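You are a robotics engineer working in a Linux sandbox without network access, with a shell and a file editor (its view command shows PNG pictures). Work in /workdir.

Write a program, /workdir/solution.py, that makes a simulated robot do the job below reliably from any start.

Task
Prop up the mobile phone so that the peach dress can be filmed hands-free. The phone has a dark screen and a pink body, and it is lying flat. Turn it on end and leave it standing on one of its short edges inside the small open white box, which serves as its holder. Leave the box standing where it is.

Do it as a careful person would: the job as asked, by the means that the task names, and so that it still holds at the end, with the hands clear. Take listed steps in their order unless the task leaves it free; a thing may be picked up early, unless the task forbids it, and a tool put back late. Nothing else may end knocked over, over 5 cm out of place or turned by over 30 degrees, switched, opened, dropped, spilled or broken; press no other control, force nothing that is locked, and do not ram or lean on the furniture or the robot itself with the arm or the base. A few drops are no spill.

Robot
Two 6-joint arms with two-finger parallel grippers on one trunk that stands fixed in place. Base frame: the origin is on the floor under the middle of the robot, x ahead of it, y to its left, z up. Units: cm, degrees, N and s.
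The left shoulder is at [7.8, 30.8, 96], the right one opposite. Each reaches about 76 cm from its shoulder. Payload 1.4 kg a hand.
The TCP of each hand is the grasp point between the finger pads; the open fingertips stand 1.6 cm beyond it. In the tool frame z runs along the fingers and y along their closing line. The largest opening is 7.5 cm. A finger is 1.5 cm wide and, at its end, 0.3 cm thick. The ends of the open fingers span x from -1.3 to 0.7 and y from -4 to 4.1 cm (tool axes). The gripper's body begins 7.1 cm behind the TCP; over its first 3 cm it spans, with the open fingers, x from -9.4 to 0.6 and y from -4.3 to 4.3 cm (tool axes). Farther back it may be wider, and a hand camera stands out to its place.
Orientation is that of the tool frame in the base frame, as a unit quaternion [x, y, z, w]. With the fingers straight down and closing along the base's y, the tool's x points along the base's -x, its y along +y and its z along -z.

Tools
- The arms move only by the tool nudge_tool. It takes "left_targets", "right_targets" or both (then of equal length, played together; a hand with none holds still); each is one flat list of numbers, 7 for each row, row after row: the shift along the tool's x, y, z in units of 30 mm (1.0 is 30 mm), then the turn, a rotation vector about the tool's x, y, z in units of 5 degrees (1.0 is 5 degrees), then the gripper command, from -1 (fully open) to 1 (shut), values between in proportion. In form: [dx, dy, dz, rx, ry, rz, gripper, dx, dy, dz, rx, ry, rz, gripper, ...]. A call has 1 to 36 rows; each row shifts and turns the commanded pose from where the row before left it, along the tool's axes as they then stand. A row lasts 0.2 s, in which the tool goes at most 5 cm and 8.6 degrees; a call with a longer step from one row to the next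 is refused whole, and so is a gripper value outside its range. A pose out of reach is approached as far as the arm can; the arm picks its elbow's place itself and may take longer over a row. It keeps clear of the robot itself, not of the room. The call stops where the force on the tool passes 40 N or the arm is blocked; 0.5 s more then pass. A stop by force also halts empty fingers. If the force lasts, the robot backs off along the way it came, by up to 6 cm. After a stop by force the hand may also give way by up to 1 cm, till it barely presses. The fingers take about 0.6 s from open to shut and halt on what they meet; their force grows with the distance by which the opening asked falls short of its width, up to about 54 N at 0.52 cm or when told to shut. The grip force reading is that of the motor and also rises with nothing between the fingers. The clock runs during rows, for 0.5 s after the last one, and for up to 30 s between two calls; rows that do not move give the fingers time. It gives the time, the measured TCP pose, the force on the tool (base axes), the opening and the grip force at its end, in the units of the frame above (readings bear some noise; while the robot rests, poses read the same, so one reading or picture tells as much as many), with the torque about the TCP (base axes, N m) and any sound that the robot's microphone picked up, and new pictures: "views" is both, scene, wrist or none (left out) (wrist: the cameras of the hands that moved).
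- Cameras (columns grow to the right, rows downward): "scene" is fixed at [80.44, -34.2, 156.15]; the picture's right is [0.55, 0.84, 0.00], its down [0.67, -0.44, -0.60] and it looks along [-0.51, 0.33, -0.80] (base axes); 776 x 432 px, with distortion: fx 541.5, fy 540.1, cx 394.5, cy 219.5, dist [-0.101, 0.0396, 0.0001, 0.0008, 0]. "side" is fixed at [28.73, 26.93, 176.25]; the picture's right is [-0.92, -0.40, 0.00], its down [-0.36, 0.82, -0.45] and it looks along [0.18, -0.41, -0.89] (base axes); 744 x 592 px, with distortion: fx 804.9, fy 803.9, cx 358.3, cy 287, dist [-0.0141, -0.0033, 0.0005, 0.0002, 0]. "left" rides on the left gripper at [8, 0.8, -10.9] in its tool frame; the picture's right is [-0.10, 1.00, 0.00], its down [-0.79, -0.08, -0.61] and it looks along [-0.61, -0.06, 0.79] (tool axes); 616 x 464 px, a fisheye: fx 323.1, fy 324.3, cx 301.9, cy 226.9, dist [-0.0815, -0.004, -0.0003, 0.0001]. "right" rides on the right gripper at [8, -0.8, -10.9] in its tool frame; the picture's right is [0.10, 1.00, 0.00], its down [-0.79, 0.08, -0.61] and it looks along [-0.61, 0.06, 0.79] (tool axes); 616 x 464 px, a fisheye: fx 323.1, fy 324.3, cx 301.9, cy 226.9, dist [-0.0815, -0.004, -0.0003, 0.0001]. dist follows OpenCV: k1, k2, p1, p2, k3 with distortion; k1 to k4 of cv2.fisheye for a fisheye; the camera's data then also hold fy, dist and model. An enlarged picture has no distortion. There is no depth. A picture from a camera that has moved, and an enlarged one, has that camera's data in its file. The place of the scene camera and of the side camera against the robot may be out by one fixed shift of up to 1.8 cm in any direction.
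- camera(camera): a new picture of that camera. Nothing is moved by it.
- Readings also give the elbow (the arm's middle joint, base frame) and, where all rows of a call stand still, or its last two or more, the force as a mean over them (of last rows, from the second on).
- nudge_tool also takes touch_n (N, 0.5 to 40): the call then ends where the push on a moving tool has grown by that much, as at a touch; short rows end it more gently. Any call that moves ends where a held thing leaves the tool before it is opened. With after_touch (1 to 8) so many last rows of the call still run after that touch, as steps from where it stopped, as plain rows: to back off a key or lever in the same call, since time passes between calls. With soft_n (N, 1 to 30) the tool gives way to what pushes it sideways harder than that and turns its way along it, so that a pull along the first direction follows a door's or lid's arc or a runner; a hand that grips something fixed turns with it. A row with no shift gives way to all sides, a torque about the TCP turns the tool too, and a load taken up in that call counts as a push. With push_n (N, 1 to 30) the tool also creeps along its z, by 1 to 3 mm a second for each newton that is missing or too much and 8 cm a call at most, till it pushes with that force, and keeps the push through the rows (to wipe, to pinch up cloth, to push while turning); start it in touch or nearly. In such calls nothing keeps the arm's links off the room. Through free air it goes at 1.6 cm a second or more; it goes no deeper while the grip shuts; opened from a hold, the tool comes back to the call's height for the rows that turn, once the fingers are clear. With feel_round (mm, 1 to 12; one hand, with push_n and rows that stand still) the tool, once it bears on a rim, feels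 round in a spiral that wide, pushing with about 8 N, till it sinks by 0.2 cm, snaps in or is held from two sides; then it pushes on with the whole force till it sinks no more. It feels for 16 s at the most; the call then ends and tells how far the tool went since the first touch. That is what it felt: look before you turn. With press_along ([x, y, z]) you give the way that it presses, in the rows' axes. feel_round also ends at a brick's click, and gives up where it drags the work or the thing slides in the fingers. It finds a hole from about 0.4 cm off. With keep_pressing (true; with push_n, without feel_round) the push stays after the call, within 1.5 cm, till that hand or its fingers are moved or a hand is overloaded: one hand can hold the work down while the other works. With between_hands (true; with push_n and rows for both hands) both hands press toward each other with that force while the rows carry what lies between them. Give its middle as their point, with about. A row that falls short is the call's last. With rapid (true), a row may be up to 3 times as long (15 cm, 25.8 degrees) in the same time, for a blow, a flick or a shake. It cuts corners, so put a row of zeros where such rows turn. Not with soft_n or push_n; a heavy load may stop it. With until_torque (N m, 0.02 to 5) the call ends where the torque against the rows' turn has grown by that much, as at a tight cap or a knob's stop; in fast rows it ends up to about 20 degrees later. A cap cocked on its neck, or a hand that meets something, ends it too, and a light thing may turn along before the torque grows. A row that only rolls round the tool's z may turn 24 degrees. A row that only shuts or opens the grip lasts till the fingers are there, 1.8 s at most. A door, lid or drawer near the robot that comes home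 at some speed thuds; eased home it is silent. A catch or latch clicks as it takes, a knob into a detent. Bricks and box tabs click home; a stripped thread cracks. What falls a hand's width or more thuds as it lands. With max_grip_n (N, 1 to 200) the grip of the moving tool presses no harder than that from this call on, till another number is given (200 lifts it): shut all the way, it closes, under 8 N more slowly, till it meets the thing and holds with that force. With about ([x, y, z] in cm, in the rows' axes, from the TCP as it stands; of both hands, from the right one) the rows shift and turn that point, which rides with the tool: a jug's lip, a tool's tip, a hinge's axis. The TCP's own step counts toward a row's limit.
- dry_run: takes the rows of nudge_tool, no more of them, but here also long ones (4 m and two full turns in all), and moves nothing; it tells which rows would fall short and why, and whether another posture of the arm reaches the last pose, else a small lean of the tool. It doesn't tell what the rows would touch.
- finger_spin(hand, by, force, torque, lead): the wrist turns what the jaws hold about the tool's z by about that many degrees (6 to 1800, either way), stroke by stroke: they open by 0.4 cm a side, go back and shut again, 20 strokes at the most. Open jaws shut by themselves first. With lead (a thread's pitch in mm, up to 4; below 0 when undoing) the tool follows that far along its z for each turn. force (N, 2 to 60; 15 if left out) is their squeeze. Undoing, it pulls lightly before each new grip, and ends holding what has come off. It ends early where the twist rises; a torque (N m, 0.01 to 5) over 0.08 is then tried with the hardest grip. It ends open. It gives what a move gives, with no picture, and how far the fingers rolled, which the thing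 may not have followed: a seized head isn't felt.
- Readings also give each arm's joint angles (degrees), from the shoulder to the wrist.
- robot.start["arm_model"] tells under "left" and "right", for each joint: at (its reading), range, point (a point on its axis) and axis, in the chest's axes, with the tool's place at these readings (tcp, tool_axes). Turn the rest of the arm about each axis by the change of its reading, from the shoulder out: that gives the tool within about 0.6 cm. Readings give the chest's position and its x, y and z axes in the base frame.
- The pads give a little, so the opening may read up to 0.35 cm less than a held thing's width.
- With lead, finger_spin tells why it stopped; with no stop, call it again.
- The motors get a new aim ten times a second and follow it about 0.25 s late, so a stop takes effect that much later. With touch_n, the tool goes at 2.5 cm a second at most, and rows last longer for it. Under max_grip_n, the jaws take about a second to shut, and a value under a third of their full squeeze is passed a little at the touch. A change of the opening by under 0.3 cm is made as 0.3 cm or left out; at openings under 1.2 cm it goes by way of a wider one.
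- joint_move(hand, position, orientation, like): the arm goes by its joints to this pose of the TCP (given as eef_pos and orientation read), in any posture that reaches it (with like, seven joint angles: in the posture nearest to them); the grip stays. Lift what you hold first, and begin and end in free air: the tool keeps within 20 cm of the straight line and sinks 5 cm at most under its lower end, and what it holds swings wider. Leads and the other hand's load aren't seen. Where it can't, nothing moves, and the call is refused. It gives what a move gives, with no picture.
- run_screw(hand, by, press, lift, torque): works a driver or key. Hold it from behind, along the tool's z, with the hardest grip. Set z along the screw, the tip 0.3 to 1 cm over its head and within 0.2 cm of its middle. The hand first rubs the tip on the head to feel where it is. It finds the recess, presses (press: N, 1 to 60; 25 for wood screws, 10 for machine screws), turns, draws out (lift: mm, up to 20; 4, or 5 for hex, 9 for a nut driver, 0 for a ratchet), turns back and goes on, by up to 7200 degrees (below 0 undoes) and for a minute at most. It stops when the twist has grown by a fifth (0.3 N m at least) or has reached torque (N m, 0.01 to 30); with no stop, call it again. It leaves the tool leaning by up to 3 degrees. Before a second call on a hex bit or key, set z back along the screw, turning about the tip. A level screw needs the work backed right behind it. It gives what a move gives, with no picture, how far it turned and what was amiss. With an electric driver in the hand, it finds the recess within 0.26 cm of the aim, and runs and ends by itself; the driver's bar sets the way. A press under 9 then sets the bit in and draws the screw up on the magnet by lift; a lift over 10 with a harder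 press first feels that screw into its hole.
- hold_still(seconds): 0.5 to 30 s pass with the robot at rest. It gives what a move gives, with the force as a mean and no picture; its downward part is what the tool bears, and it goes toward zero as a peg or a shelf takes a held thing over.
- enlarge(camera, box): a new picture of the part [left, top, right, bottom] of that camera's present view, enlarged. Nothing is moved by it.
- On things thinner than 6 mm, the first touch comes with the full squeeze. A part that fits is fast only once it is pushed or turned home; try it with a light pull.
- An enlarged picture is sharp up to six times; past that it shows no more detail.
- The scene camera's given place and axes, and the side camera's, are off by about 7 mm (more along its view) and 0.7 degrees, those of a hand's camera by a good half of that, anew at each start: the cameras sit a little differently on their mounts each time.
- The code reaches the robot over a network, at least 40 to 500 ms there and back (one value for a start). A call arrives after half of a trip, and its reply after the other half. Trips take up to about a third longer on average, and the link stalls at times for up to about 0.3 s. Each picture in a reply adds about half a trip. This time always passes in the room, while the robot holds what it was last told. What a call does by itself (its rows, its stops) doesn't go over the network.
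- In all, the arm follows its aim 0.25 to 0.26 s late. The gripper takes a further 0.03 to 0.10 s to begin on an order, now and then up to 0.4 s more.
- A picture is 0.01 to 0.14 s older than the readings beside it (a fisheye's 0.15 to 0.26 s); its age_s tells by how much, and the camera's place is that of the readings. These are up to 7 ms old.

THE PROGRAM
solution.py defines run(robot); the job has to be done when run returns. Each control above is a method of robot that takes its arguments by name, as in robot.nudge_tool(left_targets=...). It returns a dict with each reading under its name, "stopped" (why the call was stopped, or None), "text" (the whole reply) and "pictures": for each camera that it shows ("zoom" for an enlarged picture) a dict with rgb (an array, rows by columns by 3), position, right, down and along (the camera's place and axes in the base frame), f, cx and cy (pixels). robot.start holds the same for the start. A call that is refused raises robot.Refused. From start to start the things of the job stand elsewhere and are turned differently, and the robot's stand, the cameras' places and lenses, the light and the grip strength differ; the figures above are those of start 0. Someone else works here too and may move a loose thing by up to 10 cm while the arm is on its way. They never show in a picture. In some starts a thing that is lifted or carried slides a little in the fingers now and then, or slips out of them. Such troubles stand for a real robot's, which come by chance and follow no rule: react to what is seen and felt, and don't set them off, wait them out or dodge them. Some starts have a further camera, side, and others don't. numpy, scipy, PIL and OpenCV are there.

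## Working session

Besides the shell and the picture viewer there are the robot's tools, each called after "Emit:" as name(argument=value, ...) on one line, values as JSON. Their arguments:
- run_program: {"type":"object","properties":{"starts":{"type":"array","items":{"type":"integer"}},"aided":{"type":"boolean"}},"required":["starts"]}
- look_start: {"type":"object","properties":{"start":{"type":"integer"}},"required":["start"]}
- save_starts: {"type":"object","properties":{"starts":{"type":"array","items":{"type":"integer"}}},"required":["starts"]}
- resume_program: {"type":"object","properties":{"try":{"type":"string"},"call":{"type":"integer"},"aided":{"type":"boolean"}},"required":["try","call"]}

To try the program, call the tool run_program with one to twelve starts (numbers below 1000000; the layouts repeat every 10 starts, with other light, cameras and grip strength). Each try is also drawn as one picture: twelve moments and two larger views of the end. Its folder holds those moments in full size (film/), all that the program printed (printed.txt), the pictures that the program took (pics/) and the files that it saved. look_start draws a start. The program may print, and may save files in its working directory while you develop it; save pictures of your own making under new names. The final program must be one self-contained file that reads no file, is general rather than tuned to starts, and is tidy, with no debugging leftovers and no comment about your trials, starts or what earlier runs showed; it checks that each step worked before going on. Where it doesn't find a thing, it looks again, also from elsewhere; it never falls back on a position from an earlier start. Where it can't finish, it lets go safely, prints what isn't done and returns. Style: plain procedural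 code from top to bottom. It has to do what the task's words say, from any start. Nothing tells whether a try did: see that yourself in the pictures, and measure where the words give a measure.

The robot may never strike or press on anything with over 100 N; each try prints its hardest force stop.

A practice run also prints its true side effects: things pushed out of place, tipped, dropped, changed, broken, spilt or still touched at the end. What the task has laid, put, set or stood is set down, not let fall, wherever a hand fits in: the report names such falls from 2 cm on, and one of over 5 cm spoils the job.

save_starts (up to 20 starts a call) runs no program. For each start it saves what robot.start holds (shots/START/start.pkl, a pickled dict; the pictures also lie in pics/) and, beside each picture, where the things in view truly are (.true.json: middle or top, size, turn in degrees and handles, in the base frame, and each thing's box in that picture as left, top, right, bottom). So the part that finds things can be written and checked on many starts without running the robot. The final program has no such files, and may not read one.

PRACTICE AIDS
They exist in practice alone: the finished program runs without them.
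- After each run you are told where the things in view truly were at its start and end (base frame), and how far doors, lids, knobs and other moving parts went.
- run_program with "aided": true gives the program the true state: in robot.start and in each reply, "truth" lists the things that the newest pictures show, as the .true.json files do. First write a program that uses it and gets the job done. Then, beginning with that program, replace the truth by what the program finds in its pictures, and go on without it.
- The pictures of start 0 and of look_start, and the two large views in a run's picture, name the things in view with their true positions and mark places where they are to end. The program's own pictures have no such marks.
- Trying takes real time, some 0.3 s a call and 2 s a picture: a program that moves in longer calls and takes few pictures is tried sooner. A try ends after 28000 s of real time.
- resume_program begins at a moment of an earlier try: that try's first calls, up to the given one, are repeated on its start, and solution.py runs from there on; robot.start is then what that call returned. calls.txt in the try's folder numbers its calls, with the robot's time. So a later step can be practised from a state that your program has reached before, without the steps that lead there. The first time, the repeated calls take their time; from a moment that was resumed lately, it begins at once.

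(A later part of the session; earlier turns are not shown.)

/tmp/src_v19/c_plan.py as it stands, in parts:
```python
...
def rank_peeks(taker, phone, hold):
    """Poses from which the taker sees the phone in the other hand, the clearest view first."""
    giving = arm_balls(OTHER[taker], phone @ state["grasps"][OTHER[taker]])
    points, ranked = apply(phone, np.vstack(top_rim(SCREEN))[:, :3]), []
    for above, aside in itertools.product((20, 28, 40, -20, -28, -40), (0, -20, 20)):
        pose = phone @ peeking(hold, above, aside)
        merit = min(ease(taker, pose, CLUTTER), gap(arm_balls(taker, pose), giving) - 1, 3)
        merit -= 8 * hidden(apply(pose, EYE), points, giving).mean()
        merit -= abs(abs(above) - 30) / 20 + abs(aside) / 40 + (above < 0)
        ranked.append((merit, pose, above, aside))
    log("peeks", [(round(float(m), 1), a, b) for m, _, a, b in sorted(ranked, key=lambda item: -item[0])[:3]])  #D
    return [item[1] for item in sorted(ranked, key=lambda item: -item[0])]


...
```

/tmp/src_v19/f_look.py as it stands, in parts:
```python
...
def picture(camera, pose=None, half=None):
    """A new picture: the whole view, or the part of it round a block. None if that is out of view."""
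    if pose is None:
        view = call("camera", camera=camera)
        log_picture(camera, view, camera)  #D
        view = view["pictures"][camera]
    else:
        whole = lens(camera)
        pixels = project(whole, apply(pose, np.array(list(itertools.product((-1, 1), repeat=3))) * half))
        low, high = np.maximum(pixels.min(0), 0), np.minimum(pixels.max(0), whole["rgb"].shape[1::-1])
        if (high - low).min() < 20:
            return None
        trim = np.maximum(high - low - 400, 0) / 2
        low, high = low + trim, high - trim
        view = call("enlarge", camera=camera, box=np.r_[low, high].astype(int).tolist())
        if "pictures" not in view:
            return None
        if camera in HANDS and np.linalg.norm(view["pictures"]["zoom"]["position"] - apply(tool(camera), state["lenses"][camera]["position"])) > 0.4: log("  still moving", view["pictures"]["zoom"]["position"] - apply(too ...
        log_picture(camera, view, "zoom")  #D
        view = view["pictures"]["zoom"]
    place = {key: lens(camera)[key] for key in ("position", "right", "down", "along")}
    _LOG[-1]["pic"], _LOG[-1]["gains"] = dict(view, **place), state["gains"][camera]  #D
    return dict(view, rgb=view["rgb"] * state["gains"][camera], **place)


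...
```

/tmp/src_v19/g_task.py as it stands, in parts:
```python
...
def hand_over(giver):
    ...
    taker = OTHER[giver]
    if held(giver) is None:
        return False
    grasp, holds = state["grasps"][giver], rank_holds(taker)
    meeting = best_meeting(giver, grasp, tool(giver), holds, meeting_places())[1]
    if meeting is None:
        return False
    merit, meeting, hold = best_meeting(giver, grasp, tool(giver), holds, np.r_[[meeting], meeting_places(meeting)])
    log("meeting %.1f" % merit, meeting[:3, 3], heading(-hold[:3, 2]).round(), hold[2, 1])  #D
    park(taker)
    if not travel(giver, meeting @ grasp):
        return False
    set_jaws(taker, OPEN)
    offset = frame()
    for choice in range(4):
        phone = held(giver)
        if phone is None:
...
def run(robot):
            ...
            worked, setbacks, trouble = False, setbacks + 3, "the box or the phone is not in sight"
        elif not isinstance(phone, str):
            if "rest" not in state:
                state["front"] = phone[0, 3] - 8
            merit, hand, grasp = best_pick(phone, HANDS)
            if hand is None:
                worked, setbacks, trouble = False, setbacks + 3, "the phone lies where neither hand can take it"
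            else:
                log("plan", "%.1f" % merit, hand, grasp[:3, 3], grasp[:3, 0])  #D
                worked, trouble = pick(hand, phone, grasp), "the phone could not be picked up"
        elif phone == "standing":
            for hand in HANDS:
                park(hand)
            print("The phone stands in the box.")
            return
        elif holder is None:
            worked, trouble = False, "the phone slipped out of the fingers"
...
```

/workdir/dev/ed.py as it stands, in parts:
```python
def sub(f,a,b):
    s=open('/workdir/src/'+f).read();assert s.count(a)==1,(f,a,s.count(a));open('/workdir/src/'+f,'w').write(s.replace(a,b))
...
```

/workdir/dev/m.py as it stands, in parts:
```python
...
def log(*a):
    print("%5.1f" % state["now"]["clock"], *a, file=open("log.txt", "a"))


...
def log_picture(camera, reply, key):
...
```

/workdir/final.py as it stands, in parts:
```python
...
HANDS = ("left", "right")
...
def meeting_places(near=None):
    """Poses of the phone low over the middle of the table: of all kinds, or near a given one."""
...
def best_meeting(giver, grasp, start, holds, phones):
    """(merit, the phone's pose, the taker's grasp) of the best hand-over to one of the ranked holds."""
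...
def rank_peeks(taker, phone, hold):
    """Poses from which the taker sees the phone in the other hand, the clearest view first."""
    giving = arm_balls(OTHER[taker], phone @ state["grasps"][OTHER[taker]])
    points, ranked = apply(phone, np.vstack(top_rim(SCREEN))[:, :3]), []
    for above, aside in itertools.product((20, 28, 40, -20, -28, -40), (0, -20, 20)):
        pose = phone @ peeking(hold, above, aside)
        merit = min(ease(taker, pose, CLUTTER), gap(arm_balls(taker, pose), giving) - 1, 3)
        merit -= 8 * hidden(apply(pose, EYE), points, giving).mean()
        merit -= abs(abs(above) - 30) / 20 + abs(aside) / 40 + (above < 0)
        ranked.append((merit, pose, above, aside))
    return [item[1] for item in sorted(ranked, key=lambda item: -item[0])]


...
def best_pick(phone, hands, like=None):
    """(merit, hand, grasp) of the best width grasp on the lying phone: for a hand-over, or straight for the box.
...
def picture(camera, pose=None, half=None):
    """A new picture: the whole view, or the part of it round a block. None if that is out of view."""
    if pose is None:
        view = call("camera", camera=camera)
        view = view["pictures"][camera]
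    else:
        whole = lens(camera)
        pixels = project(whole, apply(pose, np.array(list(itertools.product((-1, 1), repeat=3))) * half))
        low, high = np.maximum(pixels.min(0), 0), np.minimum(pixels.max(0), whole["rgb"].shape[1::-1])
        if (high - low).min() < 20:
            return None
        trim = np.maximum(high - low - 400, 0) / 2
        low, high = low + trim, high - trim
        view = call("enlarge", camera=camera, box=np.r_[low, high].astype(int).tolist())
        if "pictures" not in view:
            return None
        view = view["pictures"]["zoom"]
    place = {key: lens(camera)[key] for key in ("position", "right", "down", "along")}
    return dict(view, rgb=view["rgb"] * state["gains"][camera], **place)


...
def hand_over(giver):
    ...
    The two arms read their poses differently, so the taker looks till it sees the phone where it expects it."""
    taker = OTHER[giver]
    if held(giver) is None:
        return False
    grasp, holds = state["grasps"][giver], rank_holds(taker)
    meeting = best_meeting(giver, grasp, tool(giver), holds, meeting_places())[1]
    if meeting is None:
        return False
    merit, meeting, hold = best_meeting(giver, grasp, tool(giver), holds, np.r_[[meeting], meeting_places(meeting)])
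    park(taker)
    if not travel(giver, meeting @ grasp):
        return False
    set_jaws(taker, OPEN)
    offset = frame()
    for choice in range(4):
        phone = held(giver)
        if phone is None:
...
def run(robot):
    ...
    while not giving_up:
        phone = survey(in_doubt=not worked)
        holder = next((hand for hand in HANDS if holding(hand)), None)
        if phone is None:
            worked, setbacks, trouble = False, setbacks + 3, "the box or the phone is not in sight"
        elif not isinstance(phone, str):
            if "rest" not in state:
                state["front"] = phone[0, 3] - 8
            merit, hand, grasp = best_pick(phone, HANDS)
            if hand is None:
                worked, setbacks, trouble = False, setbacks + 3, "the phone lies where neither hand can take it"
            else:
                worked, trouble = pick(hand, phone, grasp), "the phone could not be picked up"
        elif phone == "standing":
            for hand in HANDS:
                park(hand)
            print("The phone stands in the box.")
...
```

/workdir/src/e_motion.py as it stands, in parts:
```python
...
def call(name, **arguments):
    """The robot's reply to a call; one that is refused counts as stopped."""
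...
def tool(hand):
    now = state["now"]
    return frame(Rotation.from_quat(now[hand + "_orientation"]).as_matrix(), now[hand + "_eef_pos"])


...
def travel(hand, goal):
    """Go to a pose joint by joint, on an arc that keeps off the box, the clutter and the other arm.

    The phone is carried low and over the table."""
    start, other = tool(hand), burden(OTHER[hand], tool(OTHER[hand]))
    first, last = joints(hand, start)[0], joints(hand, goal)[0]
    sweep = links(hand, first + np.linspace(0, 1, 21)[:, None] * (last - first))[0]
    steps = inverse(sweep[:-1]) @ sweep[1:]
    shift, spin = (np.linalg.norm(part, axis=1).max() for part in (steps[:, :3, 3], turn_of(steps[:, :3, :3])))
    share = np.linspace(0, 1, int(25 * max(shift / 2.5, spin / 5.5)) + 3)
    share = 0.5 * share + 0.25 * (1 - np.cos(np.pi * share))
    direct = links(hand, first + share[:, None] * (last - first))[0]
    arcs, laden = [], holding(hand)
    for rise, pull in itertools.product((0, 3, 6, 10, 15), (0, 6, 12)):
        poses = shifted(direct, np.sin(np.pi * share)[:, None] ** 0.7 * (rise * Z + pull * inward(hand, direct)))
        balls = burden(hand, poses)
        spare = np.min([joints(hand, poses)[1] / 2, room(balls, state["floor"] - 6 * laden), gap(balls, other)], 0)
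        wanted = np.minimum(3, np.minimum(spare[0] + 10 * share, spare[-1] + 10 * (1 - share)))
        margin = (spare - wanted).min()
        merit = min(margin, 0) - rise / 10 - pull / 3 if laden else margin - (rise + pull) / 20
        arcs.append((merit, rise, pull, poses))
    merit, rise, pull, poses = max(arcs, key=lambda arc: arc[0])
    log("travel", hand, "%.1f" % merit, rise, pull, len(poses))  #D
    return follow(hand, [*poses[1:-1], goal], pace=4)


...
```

```bash
cd /workdir/dev; sed -n 120,132p ../src/c_plan.py; python3 - <<'E'
from ed import *
sub('f_look.py','''        view = call("camera", camera=camera)
        log_picture(camera, view, camera)  #D
        view = view["pictures"][camera]
''','''        reply = call("camera", camera=camera)
        log_picture(camera, reply, camera)  #D
        view = reply["pictures"][camera]
''')
sub('f_look.py','''        view = call("enlarge", camera=camera, box=np.r_[low, high].astype(int).tolist())
        if "pictures" not in view:
''','''        reply = call("enlarge", camera=camera, box=np.r_[low, high].astype(int).tolist())
        if "pictures" not in reply:
''')
s=open('../src/f_look.py').read().split('\n')
s=[l for l in s if 'still moving' not in l]
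open('../src/f_look.py','w').write('\n'.join(s))
sub('f_look.py','''        log_picture(camera, view, "zoom")  #D
        view = view["pictures"]["zoom"]
''','''        log_picture(camera, reply, "zoom")  #D
        view = reply["pictures"]["zoom"]
''')
sub('c_plan.py','ranked.append((merit, pose, above, aside))','ranked.append((merit, pose))')
sub('c_plan.py','[(round(float(m), 1), a, b) for m, _, a, b in sorted','[round(float(m), 1) for m, _ in sorted')
sub('c_plan.py','return [item[1] for item in sorted(ranked, key=lambda item: -item[0])]','return [pose for _, pose in sorted(ranked, key=lambda item: -item[0])]')
sub('e_motion.py','''        arcs.append((merit, rise, pull, poses))
    merit, rise, pull, poses = max(arcs, key=lambda arc: arc[0])
    log("travel", hand, "%.1f" % merit, rise, pull, len(poses))  #D
''','''        arcs.append((merit, poses))
        arcs[-1] += (rise, pull)  #D
    poses = max(arcs, key=lambda arc: arc[0])[1]
    log("travel", hand, "%.1f" % max(a[0] for a in arcs), *max(arcs, key=lambda arc: arc[0])[2:], len(poses))  #D
''')
sub('g_task.py','merit, meeting, hold = best_meeting(giver, grasp, tool(giver), holds, np.r_[[meeting], meeting_places(meeting)])','_, meeting, hold = best_meeting(giver, grasp, tool(giver), holds, np.r_[[meeting], meeting_places(meeting)])')
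sub('g_task.py','log("meeting %.1f" % merit,','log("meeting %.1f" % _,')
sub('g_task.py','merit, hand, grasp = best_pick(phone, HANDS)','_, hand, grasp = best_pick(phone, HANDS)')
sub('g_task.py','log("plan", "%.1f" % merit, hand','log("plan", "%.1f" % _, hand')
E
cd ..; ./build.sh final; awk 'length>120' final.py; grep -n 'log(\|#D\|_LOG\|note_fit\|truth\|open(' final.py | grep -v 'np.log'; diff <(cat /tmp/src_v19/[a-g]_*.py | grep -v '#D$') final.py
```

```text
def rank_peeks(taker, phone, hold):
    """Poses from which the taker sees the phone in the other hand, the clearest view first."""
    giving = arm_balls(OTHER[taker], phone @ state["grasps"][OTHER[taker]])
    points, ranked = apply(phone, np.vstack(top_rim(SCREEN))[:, :3]), []
    for above, aside in itertools.product((20, 28, 40, -20, -28, -40), (0, -20, 20)):
        pose = phone @ peeking(hold, above, aside)
        merit = min(ease(taker, pose, CLUTTER), gap(arm_balls(taker, pose), giving) - 1, 3)
        merit -= 8 * hidden(apply(pose, EYE), points, giving).mean()
        merit -= abs(abs(above) - 30) / 20 + abs(aside) / 40 + (above < 0)
        ranked.append((merit, pose, above, aside))
    log("peeks", [(round(float(m), 1), a, b) for m, _, a, b in sorted(ranked, key=lambda item: -item[0])[:3]])  #D
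    return [item[1] for item in sorted(ranked, key=lambda item: -item[0])]

1231 /workdir/final.py
337,338c337,338
<         ranked.append((merit, pose, above, aside))
<     return [item[1] for item in sorted(ranked, key=lambda item: -item[0])]
---
>         ranked.append((merit, pose))
>     return [pose for _, pose in sorted(ranked, key=lambda item: -item[0])]
707c707
<         spare = np.min([joints(hand, poses)[1] / 2, room(balls, state["floor"] - 4 * laden), gap(balls, other)], 0)
---
>         spare = np.min([joints(hand, poses)[1] / 2, room(balls, state["floor"] - 6 * laden), gap(balls, other)], 0)
709,711c709,712
<         detour = rise / 10 + pull / 5 if laden else (rise + pull) / 20
<         arcs.append(((spare - wanted).min() - detour, rise, pull, poses))
<     merit, rise, pull, poses = max(arcs, key=lambda arc: arc[0])
---
>         margin = (spare - wanted).min()
>         merit = min(margin, 0) - rise / 10 - pull / 3 if laden else margin - (rise + pull) / 20
>         arcs.append((merit, poses))
>     poses = max(arcs, key=lambda arc: arc[0])[1]
732,733c733,734
<         view = call("camera", camera=camera)
<         view = view["pictures"][camera]
---
>         reply = call("camera", camera=camera)
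>         view = reply["pictures"][camera]
742,743c743,744
<         view = call("enlarge", camera=camera, box=np.r_[low, high].astype(int).tolist())
<         if "pictures" not in view:
---
>         reply = call("enlarge", camera=camera, box=np.r_[low, high].astype(int).tolist())
>         if "pictures" not in reply:
745c746
<         view = view["pictures"]["zoom"]
---
>         view = reply["pictures"]["zoom"]
1074c1075
<     merit, meeting, hold = best_meeting(giver, grasp, tool(giver), holds, np.r_[[meeting], meeting_places(meeting)])
---
>     _, meeting, hold = best_meeting(giver, grasp, tool(giver), holds, np.r_[[meeting], meeting_places(meeting)])
1206c1207
<             merit, hand, grasp = best_pick(phone, HANDS)
---
>             _, hand, grasp = best_pick(phone, HANDS)
```

```bash
cd /workdir; python3 - <<'E'
import ast,sys,collections
src=open('final.py').read();t=ast.parse(src)
# unused module-level names and unused locals
defs={}
for n in t.body:
    if isinstance(n,ast.FunctionDef): defs[n.name]=n.lineno
    elif isinstance(n,ast.Assign):
        for x in ast.walk(n.targets[0]):
            if isinstance(x,ast.Name): defs[x.id]=n.lineno
    elif isinstance(n,(ast.Import,ast.ImportFrom)):
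        for a in n.names: defs[a.asname or a.name]=n.lineno
loads=collections.Counter(x.id for x in ast.walk(t) if isinstance(x,ast.Name) and isinstance(x.ctx,ast.Load))
print('unused top', [k for k in defs if not loads[k]])
import builtins
for f in t.body:
    if isinstance(f,ast.FunctionDef):
        st={x.id for x in ast.walk(f) if isinstance(x,ast.Name) and isinstance(x.ctx,ast.Store)}|{x.arg for x in ast.walk(f) if isinstance(x,ast.arg)}
        ld={x.id for x in ast.walk(f) if isinstance(x,ast.Name) and isinstance(x.ctx,ast.Load)}
        u=st-ld-{'_'}
        und=ld-st-set(defs)-set(dir(builtins))
        if u or und: print(f.name,'unused',u,'undefined',und)
E
```

```text
unused top ['run']
finger_edges unused {'eye'} undefined set()
call unused set() undefined {'refusal'}
is_pink unused {'green'} undefined set()
```

Emit:
run_program(starts=[111,112,113,114,115,116,117,118,119,120,121,122], aided=false)

```text
start 111: the program ran to its end; ended at 142 s after 88 calls; force stops 0; side effects: none; picture: runs/040_start111/film.png
truly, at the start (base frame, cm): phone middle [49.0, 1.0, 84.6], turned -90.0 degrees; small gift box top [40.9, -21.1, 80.3], turned 166.0 degrees; small gift box middle [40.9, -21.1, 84.8], turned 166.0 degrees; record key middle [49.0, -4.8, 85.2], slid to -0.0 (shut 0.0, open 0.2); glasses case lid middle [49.0, 1.0, 83.5], turned to -0.0 degrees (shut 0.0, open 105.0); glasses case middle [49.0, 1.0, 81.0], turned -90.0 degrees; tape dispenser middle [47.0, -46.0, 83.6], turned -90.0 degrees; third bench drawer middle [55.8, -16.3, 67.3], slid to -0.0 (shut 0.0, open 34.0); polish dauber middle [67.0, -23.0, 83.7], turned -90.0 degrees; polish lid middle [68.0, -14.0, 81.5], turned -90.0 degrees; polish tin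 middle [68.0, -14.0, 80.8], turned -90.0 degrees
truly, at the end (base frame, cm): phone middle [39.0, -20.4, 87.8], turned -14.0 degrees; small gift box top [40.9, -21.1, 80.3], turned 166.0 degrees; small gift box middle [40.9, -21.1, 84.8], turned 166.0 degrees; tape dispenser middle [47.0, -46.0, 83.6], turned -90.0 degrees; second bench drawer middle [55.8, 34.2, 67.3], slid to 0.0 (shut 0.0, open 34.0)
truly, parts that move: record key slides from 0 (shut) to 2 (open) mm: -0 at the start, -0 to -0 on the way, -0 at the end; glasses case lid turns from 0 (shut) to 105 (open) degrees: -0 at the start, -0 to -0 on the way, -0 at the end; third bench drawer slides from 0 (shut) to 340 (open) mm: -0 at the start, -0 to -0 on the way, -0 at the end; second bench drawer slides from 0 (shut) to 340 (open) mm: 0 at the start, 0 to 0 on the way, 0 at the end
The phone stands in the box.

start 112: the program ran to its end; ended at 123 s after 85 calls; force stops 0; side effects: none; picture: runs/040_start112/film.png
truly, at the start (base frame, cm): phone middle [54.0, 6.0, 84.6], turned -90.0 degrees; small gift box top [44.9, -18.2, 80.3], turned -76.0 degrees; small gift box middle [44.9, -18.2, 84.8], turned -76.0 degrees; record key middle [54.0, 0.2, 85.2], slid to -0.0 (shut 0.0, open 0.2); glasses case lid middle [54.0, 6.0, 83.5], turned to -0.0 degrees (shut 0.0, open 105.0); glasses case middle [54.0, 6.0, 81.0], turned -90.0 degrees; tape dispenser middle [52.0, -41.0, 83.6], turned -90.0 degrees; third bench drawer middle [60.8, -11.3, 67.3], slid to -0.0 (shut 0.0, open 34.0)
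truly, at the end (base frame, cm): phone middle [45.9, -19.5, 87.8], turned 105.0 degrees; small gift box top [44.9, -18.2, 80.3], turned -76.0 degrees; small gift box middle [44.9, -18.2, 84.8], turned -76.0 degrees; tape dispenser middle [52.0, -41.0, 83.6], turned -90.0 degrees; record key middle [45.7, -18.6, 82.0], slid to -0.0 (shut 0.0, open 0.2); glasses case lid middle [54.4, 5.9, 83.5], turned to -0.0 degrees (shut 0.0, open 105.0)
truly, parts that move: record key slides from 0 (shut) to 2 (open) mm: -0 at the start, -0 to -0 on the way, -0 at the end; glasses case lid turns from 0 (shut) to 105 (open) degrees: -0 at the start, -0 to -0 on the way, -0 at the end; third bench drawer slides from 0 (shut) to 340 (open) mm: -0 at the start, -0 to -0 on the way, -0 at the end; second bench drawer slides from 0 (shut) to 340 (open) mm: 0 at the start, 0 to 0 on the way, 0 at the end
The phone stands in the box.

start 113: the program ran to its end; ended at 142 s after 92 calls; force stops 0; side effects: none; picture: runs/040_start113/film.png
truly, at the start (base frame, cm): phone middle [54.0, 11.0, 84.6], turned -90.0 degrees; small gift box top [52.6, -9.2, 80.3], turned -81.0 degrees; small gift box middle [52.6, -9.2, 84.8], turned -81.0 degrees; record key middle [54.0, 5.2, 85.2], slid to -0.0 (shut 0.0, open 0.2); tape dispenser middle [52.0, -36.0, 83.6], turned -90.0 degrees; glasses case lid middle [54.0, 11.0, 83.5], turned to -0.0 degrees (shut 0.0, open 105.0); glasses case middle [54.0, 11.0, 81.0], turned -90.0 degrees
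truly, at the end (base frame, cm): phone middle [53.5, -10.4, 87.8], turned 100.0 degrees; small gift box top [52.6, -9.2, 80.3], turned -81.0 degrees; tape dispenser middle [52.0, -36.0, 83.6], turned -90.0 degrees; glasses case lid middle [54.8, 11.1, 83.5], turned to -0.0 degrees (shut 0.0, open 105.0); small gift box middle [52.6, -9.2, 84.8], turned -81.0 degrees; glasses case middle [54.8, 11.1, 81.0], turned -87.0 degrees; record key middle [53.3, -9.4, 82.1], slid to -0.0 (shut 0.0, open 0.2)
truly, parts that move: record key slides from 0 (shut) to 2 (open) mm: -0 at the start, -0 to -0 on the way, -0 at the end; glasses case lid turns from 0 (shut) to 105 (open) degrees: -0 at the start, -0 to -0 on the way, -0 at the end; third bench drawer slides from 0 (shut) to 340 (open) mm: -0 at the start, -0 to -0 on the way, -0 at the end; second bench drawer slides from 0 (shut) to 340 (open) mm: 0 at the start, 0 to 0 on the way, 0 at the end
The phone stands in the box.

start 114: the program ran to its end; ended at 132 s after 89 calls; force stops 0; side effects: none; picture: runs/040_start114/film.png
truly, at the start (base frame, cm): phone middle [59.0, 11.0, 84.6], turned -90.0 degrees; small gift box top [52.8, -6.4, 80.3], turned 109.0 degrees; small gift box middle [52.8, -6.4, 84.8], turned 109.0 degrees; record key middle [59.0, 5.2, 85.2], slid to -0.0 (shut 0.0, open 0.2); glasses case lid middle [59.0, 11.0, 83.5], turned to -0.0 degrees (shut 0.0, open 105.0); glasses case middle [59.0, 11.0, 81.0], turned -90.0 degrees; tape dispenser middle [57.0, -36.0, 83.6], turned -90.0 degrees
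truly, at the end (base frame, cm): phone middle [53.0, -5.3, 87.8], turned -86.0 degrees; small gift box top [52.8, -6.4, 80.3], turned 109.0 degrees; tape dispenser middle [57.0, -36.0, 83.6], turned -90.0 degrees; small gift box middle [52.8, -6.4, 84.8], turned 109.0 degrees; record key middle [53.2, -5.9, 82.0], slid to -0.0 (shut 0.0, open 0.2)
truly, parts that move: record key slides from 0 (shut) to 2 (open) mm: -0 at the start, -0 to -0 on the way, -0 at the end; glasses case lid turns from 0 (shut) to 105 (open) degrees: -0 at the start, -0 to -0 on the way, -0 at the end; third bench drawer slides from 0 (shut) to 340 (open) mm: -0 at the start, -0 to -0 on the way, -0 at the end; second bench drawer slides from 0 (shut) to 340 (open) mm: 0 at the start, 0 to 0 on the way, 0 at the end
The phone stands in the box.

start 115: the program ran to its end; ended at 115 s after 85 calls; force stops 0; side effects: none; picture: runs/040_start115/film.png
truly, at the start (base frame, cm): phone middle [54.0, 11.0, 84.6], turned -90.0 degrees; small gift box top [47.6, -2.8, 80.3], turned 105.0 degrees; small gift box middle [47.6, -2.8, 84.8], turned 105.0 degrees; glasses case lid middle [54.0, 11.0, 83.5], turned to -0.0 degrees (shut 0.0, open 105.0); record key middle [54.0, 5.2, 85.2], slid to -0.0 (shut 0.0, open 0.2); glasses case middle [54.0, 11.0, 81.0], turned -90.0 degrees; tape dispenser middle [52.0, -36.0, 83.6], turned -90.0 degrees; third bench drawer middle [60.8, -6.3, 67.3], slid to -0.0 (shut 0.0, open 34.0); polish dauber middle [72.0, -13.0, 83.7], turned -90.0 degrees
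truly, at the end (base frame, cm): phone middle [48.4, -3.6, 87.8], turned -88.0 degrees; small gift box top [47.6, -2.8, 80.3], turned 105.0 degrees; tape dispenser middle [52.0, -36.0, 83.6], turned -90.0 degrees; glasses case lid middle [54.2, 11.1, 83.5], turned to 0.0 degrees (shut 0.0, open 105.0); glasses case middle [54.2, 11.1, 81.0], turned -90.0 degrees; small gift box middle [47.6, -2.8, 84.8], turned 105.0 degrees
truly, parts that move: glasses case lid turns from 0 (shut) to 105 (open) degrees: -0 at the start, -0 to -0 on the way, 0 at the end; record key slides from 0 (shut) to 2 (open) mm: -0 at the start, -0 to -0 on the way, -0 at the end; third bench drawer slides from 0 (shut) to 340 (open) mm: -0 at the start, -0 to -0 on the way, -0 at the end; second bench drawer slides from 0 (shut) to 340 (open) mm: 0 at the start, 0 to 0 on the way, 0 at the end
The phone stands in the box.

start 116: the program ran to its end; ended at 150 s after 87 calls; force stops 0; side effects: none; picture: runs/040_start116/film.png
truly, at the start (base frame, cm): phone middle [54.0, 1.0, 84.6], turned -90.0 degrees; small gift box top [49.1, -30.4, 80.3], turned 26.0 degrees; small gift box middle [49.1, -30.4, 84.8], turned 26.0 degrees; tape dispenser middle [52.0, -46.0, 83.6], turned -90.0 degrees; record key middle [54.0, -4.8, 85.2], slid to -0.0 (shut 0.0, open 0.2); glasses case lid middle [54.0, 1.0, 83.5], turned to -0.0 degrees (shut 0.0, open 105.0); glasses case middle [54.0, 1.0, 81.0], turned -90.0 degrees; polish dauber middle [72.0, -23.0, 83.7], turned -90.0 degrees; third bench drawer middle [60.8, -16.3, 67.3], slid to -0.0 (shut 0.0, open 34.0); second bench drawer middle [60.8, 34.2, 67.3], slid to 0.0 (shut 0.0, open 34.0)
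truly, at the end (base frame, cm): phone middle [47.6, -31.8, 87.8], turned 26.0 degrees; small gift box top [49.1, -30.4, 80.3], turned 26.0 degrees; small gift box middle [49.1, -30.4, 84.8], turned 26.0 degrees; tape dispenser middle [52.0, -46.0, 83.6], turned -90.0 degrees
truly, parts that move: record key slides from 0 (shut) to 2 (open) mm: -0 at the start, -0 to -0 on the way, -0 at the end; glasses case lid turns from 0 (shut) to 105 (open) degrees: -0 at the start, -0 to -0 on the way, -0 at the end; third bench drawer slides from 0 (shut) to 340 (open) mm: -0 at the start, -0 to -0 on the way, -0 at the end; second bench drawer slides from 0 (shut) to 340 (open) mm: 0 at the start, 0 to 0 on the way, 0 at the end
The phone stands in the box.

start 117: the program ran to its end; ended at 210 s after 122 calls; force stops 0; side effects: none; picture: runs/040_start117/film.png
truly, at the start (base frame, cm): phone middle [49.0, 6.0, 84.6], turned -90.0 degrees; small gift box top [48.8, -18.8, 80.3], turned 75.0 degrees; small gift box middle [48.8, -18.8, 84.8], turned 75.0 degrees; tape dispenser middle [47.0, -41.0, 83.6], turned -90.0 degrees; record key middle [49.0, 0.2, 85.2], slid to -0.0 (shut 0.0, open 0.2); glasses case lid middle [49.0, 6.0, 83.5], turned to -0.0 degrees (shut 0.0, open 105.0); glasses case middle [49.0, 6.0, 81.0], turned -90.0 degrees; polish dauber middle [67.0, -18.0, 83.7], turned -90.0 degrees; third bench drawer middle [55.8, -11.3, 67.3], slid to -0.0 (shut 0.0, open 34.0); polish lid middle [68.0, -9.0, 81.5], turned -90.0 degrees; second bench drawer middle [55.8, 39.2, 67.3], slid to 0.0 (shut 0.0, open 34.0); polish tin middle [68.0, -9.0, 80.8], turned -90.0 degrees
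truly, at the end (base frame, cm): phone middle [48.9, -19.6, 87.8], turned -114.0 degrees; small gift box top [48.8, -18.8, 80.3], turned 75.0 degrees; tape dispenser middle [47.0, -41.0, 83.6], turned -90.0 degrees; small gift box middle [48.8, -18.8, 84.8], turned 75.0 degrees; record key middle [49.1, -19.0, 82.0], slid to -0.0 (shut 0.0, open 0.2); glasses case lid middle [49.6, 6.1, 83.5], turned to -0.0 degrees (shut 0.0, open 105.0); glasses case middle [49.6, 6.1, 81.0], turned -88.0 degrees; second bench drawer middle [55.8, 39.2, 67.3], slid to 0.0 (shut 0.0, open 34.0)
truly, parts that move: record key slides from 0 (shut) to 2 (open) mm: -0 at the start, -0 to -0 on the way, -0 at the end; glasses case lid turns from 0 (shut) to 105 (open) degrees: -0 at the start, -0 to -0 on the way, -0 at the end; third bench drawer slides from 0 (shut) to 340 (open) mm: -0 at the start, -0 to -0 on the way, -0 at the end; second bench drawer slides from 0 (shut) to 340 (open) mm: 0 at the start, 0 to 0 on the way, 0 at the end
The phone stands in the box.

start 118: the program ran to its end; ended at 211 s after 119 calls; force stops 0; side effects: none; picture: runs/040_start118/film.png
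truly, at the start (base frame, cm): phone middle [54.0, 6.0, 84.6], turned -90.0 degrees; small gift box top [46.2, -22.1, 80.3], turned -3.0 degrees; small gift box middle [46.2, -22.1, 84.8], turned -3.0 degrees; record key middle [54.0, 0.2, 85.2], slid to -0.0 (shut 0.0, open 0.2); glasses case lid middle [54.0, 6.0, 83.5], turned to -0.0 degrees (shut 0.0, open 105.0); glasses case middle [54.0, 6.0, 81.0], turned -90.0 degrees; tape dispenser middle [52.0, -41.0, 83.6], turned -90.0 degrees
truly, at the end (base frame, cm): phone middle [45.3, -21.9, 87.8], turned -9.0 degrees; small gift box top [46.2, -22.1, 80.3], turned -4.0 degrees; small gift box middle [46.2, -22.1, 84.8], turned -4.0 degrees; tape dispenser middle [52.0, -41.0, 83.6], turned -90.0 degrees; glasses case lid middle [54.2, 6.4, 83.5], turned to -0.0 degrees (shut 0.0, open 105.0)
truly, parts that move: record key slides from 0 (shut) to 2 (open) mm: -0 at the start, -0 to -0 on the way, -0 at the end; glasses case lid turns from 0 (shut) to 105 (open) degrees: -0 at the start, -0 to -0 on the way, -0 at the end; second bench drawer slides from 0 (shut) to 340 (open) mm: 0 at the start, 0 to 0 on the way, 0 at the end; third bench drawer slides from 0 (shut) to 340 (open) mm: -0 at the start, -0 to -0 on the way, -0 at the end
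The phone stands in the box.

start 119: the program ran to its end; ended at 124 s after 88 calls; force stops 0; side effects: none; picture: runs/040_start119/film.png
truly, at the start (base frame, cm): phone middle [49.0, 1.0, 84.6], turned -90.0 degrees; small gift box top [48.0, -16.5, 80.3], turned 113.0 degrees; small gift box middle [48.0, -16.5, 84.8], turned 113.0 degrees; record key middle [49.0, -4.8, 85.2], slid to -0.0 (shut 0.0, open 0.2); glasses case lid middle [49.0, 1.0, 83.5], turned to -0.0 degrees (shut 0.0, open 105.0); glasses case middle [49.0, 1.0, 81.0], turned -90.0 degrees; tape dispenser middle [47.0, -46.0, 83.6], turned -90.0 degrees; third bench drawer middle [55.8, -16.3, 67.3], slid to -0.0 (shut 0.0, open 34.0); polish dauber middle [67.0, -23.0, 83.7], turned -90.0 degrees; polish lid middle [68.0, -14.0, 81.5], turned -90.0 degrees; polish tin middle [68.0, -14.0, 80.8], turned -90.0 degrees
truly, at the end (base frame, cm): phone middle [48.0, -15.5, 87.8], turned -74.0 degrees; small gift box top [48.0, -16.5, 80.3], turned 113.0 degrees; tape dispenser middle [47.0, -46.0, 83.6], turned -90.0 degrees; small gift box middle [48.0, -16.5, 84.8], turned 113.0 degrees; second bench drawer middle [55.8, 34.2, 67.3], slid to 0.0 (shut 0.0, open 34.0)
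truly, parts that move: record key slides from 0 (shut) to 2 (open) mm: -0 at the start, -0 to -0 on the way, -0 at the end; glasses case lid turns from 0 (shut) to 105 (open) degrees: -0 at the start, -0 to -0 on the way, -0 at the end; third bench drawer slides from 0 (shut) to 340 (open) mm: -0 at the start, -0 to -0 on the way, -0 at the end; second bench drawer slides from 0 (shut) to 340 (open) mm: 0 at the start, 0 to 0 on the way, 0 at the end
The phone stands in the box.

start 120: the program ran to its end; ended at 135 s after 96 calls; force stops 0; side effects: none; picture: runs/040_start120/film.png
truly, at the start (base frame, cm): phone middle [54.0, 6.0, 84.6], turned -90.0 degrees; small gift box top [44.9, -25.6, 80.3], turned -177.0 degrees; small gift box middle [44.9, -25.6, 84.8], turned -177.0 degrees; tape dispenser middle [52.0, -41.0, 83.6], turned -90.0 degrees; record key middle [54.0, 0.2, 85.2], slid to -0.0 (shut 0.0, open 0.2); glasses case lid middle [54.0, 6.0, 83.5], turned to -0.0 degrees (shut 0.0, open 105.0); glasses case middle [54.0, 6.0, 81.0], turned -90.0 degrees
truly, at the end (base frame, cm): phone middle [43.6, -26.2, 87.7], turned 13.0 degrees; small gift box top [44.9, -25.6, 80.3], turned -176.0 degrees; small gift box middle [44.9, -25.6, 84.8], turned -176.0 degrees; record key middle [44.2, -26.1, 81.9], slid to -0.0 (shut 0.0, open 0.2); tape dispenser middle [52.0, -41.0, 83.6], turned -90.0 degrees; glasses case lid middle [54.1, 6.3, 83.5], turned to 0.0 degrees (shut 0.0, open 105.0)
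truly, parts that move: record key slides from 0 (shut) to 2 (open) mm: -0 at the start, -0 to -0 on the way, -0 at the end; glasses case lid turns from 0 (shut) to 105 (open) degrees: -0 at the start, -0 to -0 on the way, 0 at the end; second bench drawer slides from 0 (shut) to 340 (open) mm: 0 at the start, 0 to 0 on the way, 0 at the end; third bench drawer slides from 0 (shut) to 340 (open) mm: -0 at the start, -0 to -0 on the way, -0 at the end
The phone stands in the box.

start 121: the program ran to its end; ended at 274 s after 149 calls; force stops 0; side effects: none; picture: runs/040_start121/film.png
truly, at the start (base frame, cm): phone middle [49.0, 1.0, 84.6], turned -90.0 degrees; small gift box top [40.9, -21.1, 80.3], turned 166.0 degrees; small gift box middle [40.9, -21.1, 84.8], turned 166.0 degrees; record key middle [49.0, -4.8, 85.2], slid to -0.0 (shut 0.0, open 0.2); glasses case lid middle [49.0, 1.0, 83.5], turned to -0.0 degrees (shut 0.0, open 105.0); glasses case middle [49.0, 1.0, 81.0], turned -90.0 degrees; tape dispenser middle [47.0, -46.0, 83.6], turned -90.0 degrees; second bench drawer middle [55.8, 34.2, 67.3], slid to 0.0 (shut 0.0, open 34.0); third bench drawer middle [55.8, -16.3, 67.3], slid to -0.0 (shut 0.0, open 34.0); polish dauber middle [67.0, -23.0, 83.7], turned -90.0 degrees; polish lid middle [68.0, -14.0, 81.5], turned -90.0 degrees; polish tin middle [68.0, -14.0, 80.8], turned -90.0 degrees
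truly, at the end (base frame, cm): phone middle [41.9, -21.1, 87.8], turned -17.0 degrees; small gift box top [40.9, -21.1, 80.3], turned 166.0 degrees; small gift box middle [40.9, -21.1, 84.8], turned 166.0 degrees; tape dispenser middle [47.0, -46.0, 83.6], turned -90.0 degrees; record key middle [41.3, -21.0, 82.0], slid to -0.0 (shut 0.0, open 0.2); second bench drawer middle [55.8, 34.2, 67.3], slid to 0.0 (shut 0.0, open 34.0)
truly, parts that move: record key slides from 0 (shut) to 2 (open) mm: -0 at the start, -0 to -0 on the way, -0 at the end; glasses case lid turns from 0 (shut) to 105 (open) degrees: -0 at the start, -0 to -0 on the way, -0 at the end; second bench drawer slides from 0 (shut) to 340 (open) mm: 0 at the start, 0 to 0 on the way, 0 at the end; third bench drawer slides from 0 (shut) to 340 (open) mm: -0 at the start, -0 to -0 on the way, -0 at the end
The phone stands in the box.

start 122: the program ran to its end; ended at 119 s after 93 calls; force stops 0; side effects: none; picture: runs/040_start122/film.png
truly, at the start (base frame, cm): phone middle [54.0, 6.0, 84.6], turned -90.0 degrees; small gift box top [44.9, -18.2, 80.3], turned -76.0 degrees; small gift box middle [44.9, -18.2, 84.8], turned -76.0 degrees; record key middle [54.0, 0.2, 85.2], slid to -0.0 (shut 0.0, open 0.2); glasses case lid middle [54.0, 6.0, 83.5], turned to -0.0 degrees (shut 0.0, open 105.0); tape dispenser middle [52.0, -41.0, 83.6], turned -90.0 degrees; glasses case middle [54.0, 6.0, 81.0], turned -90.0 degrees
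truly, at the end (base frame, cm): phone middle [45.8, -19.1, 87.8], turned -153.0 degrees; small gift box top [44.9, -18.2, 80.3], turned -76.0 degrees; small gift box middle [44.9, -18.2, 84.8], turned -76.0 degrees; tape dispenser middle [52.0, -41.0, 83.6], turned -90.0 degrees; record key middle [45.6, -18.5, 82.0], slid to -0.0 (shut 0.0, open 0.2); glasses case lid middle [54.6, 5.9, 83.5], turned to -0.0 degrees (shut 0.0, open 105.0)
truly, parts that move: record key slides from 0 (shut) to 2 (open) mm: -0 at the start, -0 to -0 on the way, -0 at the end; glasses case lid turns from 0 (shut) to 105 (open) degrees: -0 at the start, -0 to -0 on the way, -0 at the end; second bench drawer slides from 0 (shut) to 340 (open) mm: 0 at the start, 0 to 0 on the way, 0 at the end; third bench drawer slides from 0 (shut) to 340 (open) mm: -0 at the start, -0 to -0 on the way, -0 at the end
The phone stands in the box.
```

```bash
cd /workdir; for s in 111 112 113 114 115 116 117 118 119 120 121 122; do echo "== $s: $(grep -ci 'left the\|stopped\|thud' runs/040_start$s/calls.txt)"; grep -i 'left the\|stopped\|thud\|refus' runs/040_start$s/calls.txt | cut -c1-220; done; head -12 runs/040_start121/calls.txt | cut -c1-200; ls runs/040_start121 runs/040_start121/film
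```

```text
== 111: 0
== 112: 0
== 113: 0
== 114: 0
== 115: 0
== 116: 0
== 117: 0
== 118: 0
== 119: 0
== 120: 0
== 121: 0
== 122: 0
1 0.3 s camera
2 0.9 s camera
3 2.3 s enlarge
4 3.7 s enlarge
5 5.6 s enlarge
6 7.7 s enlarge
7 12.1 s nudge_tool
8 13.5 s nudge_tool
9 19.4 s nudge_tool
10 19.9 s enlarge
11 20.6 s enlarge
12 26.5 s nudge_tool
runs/040_start121:
calls.txt
film
film.png
pics
printed.txt
solution.py

runs/040_start121/film:
00_0s.png
01_12s.png
02_38s.png
03_56s.png
04_79s.png
05_97s.png
06_119s.png
07_135s.png
08_173s.png
09_211s.png
10_247s.png
11_274s.png
```

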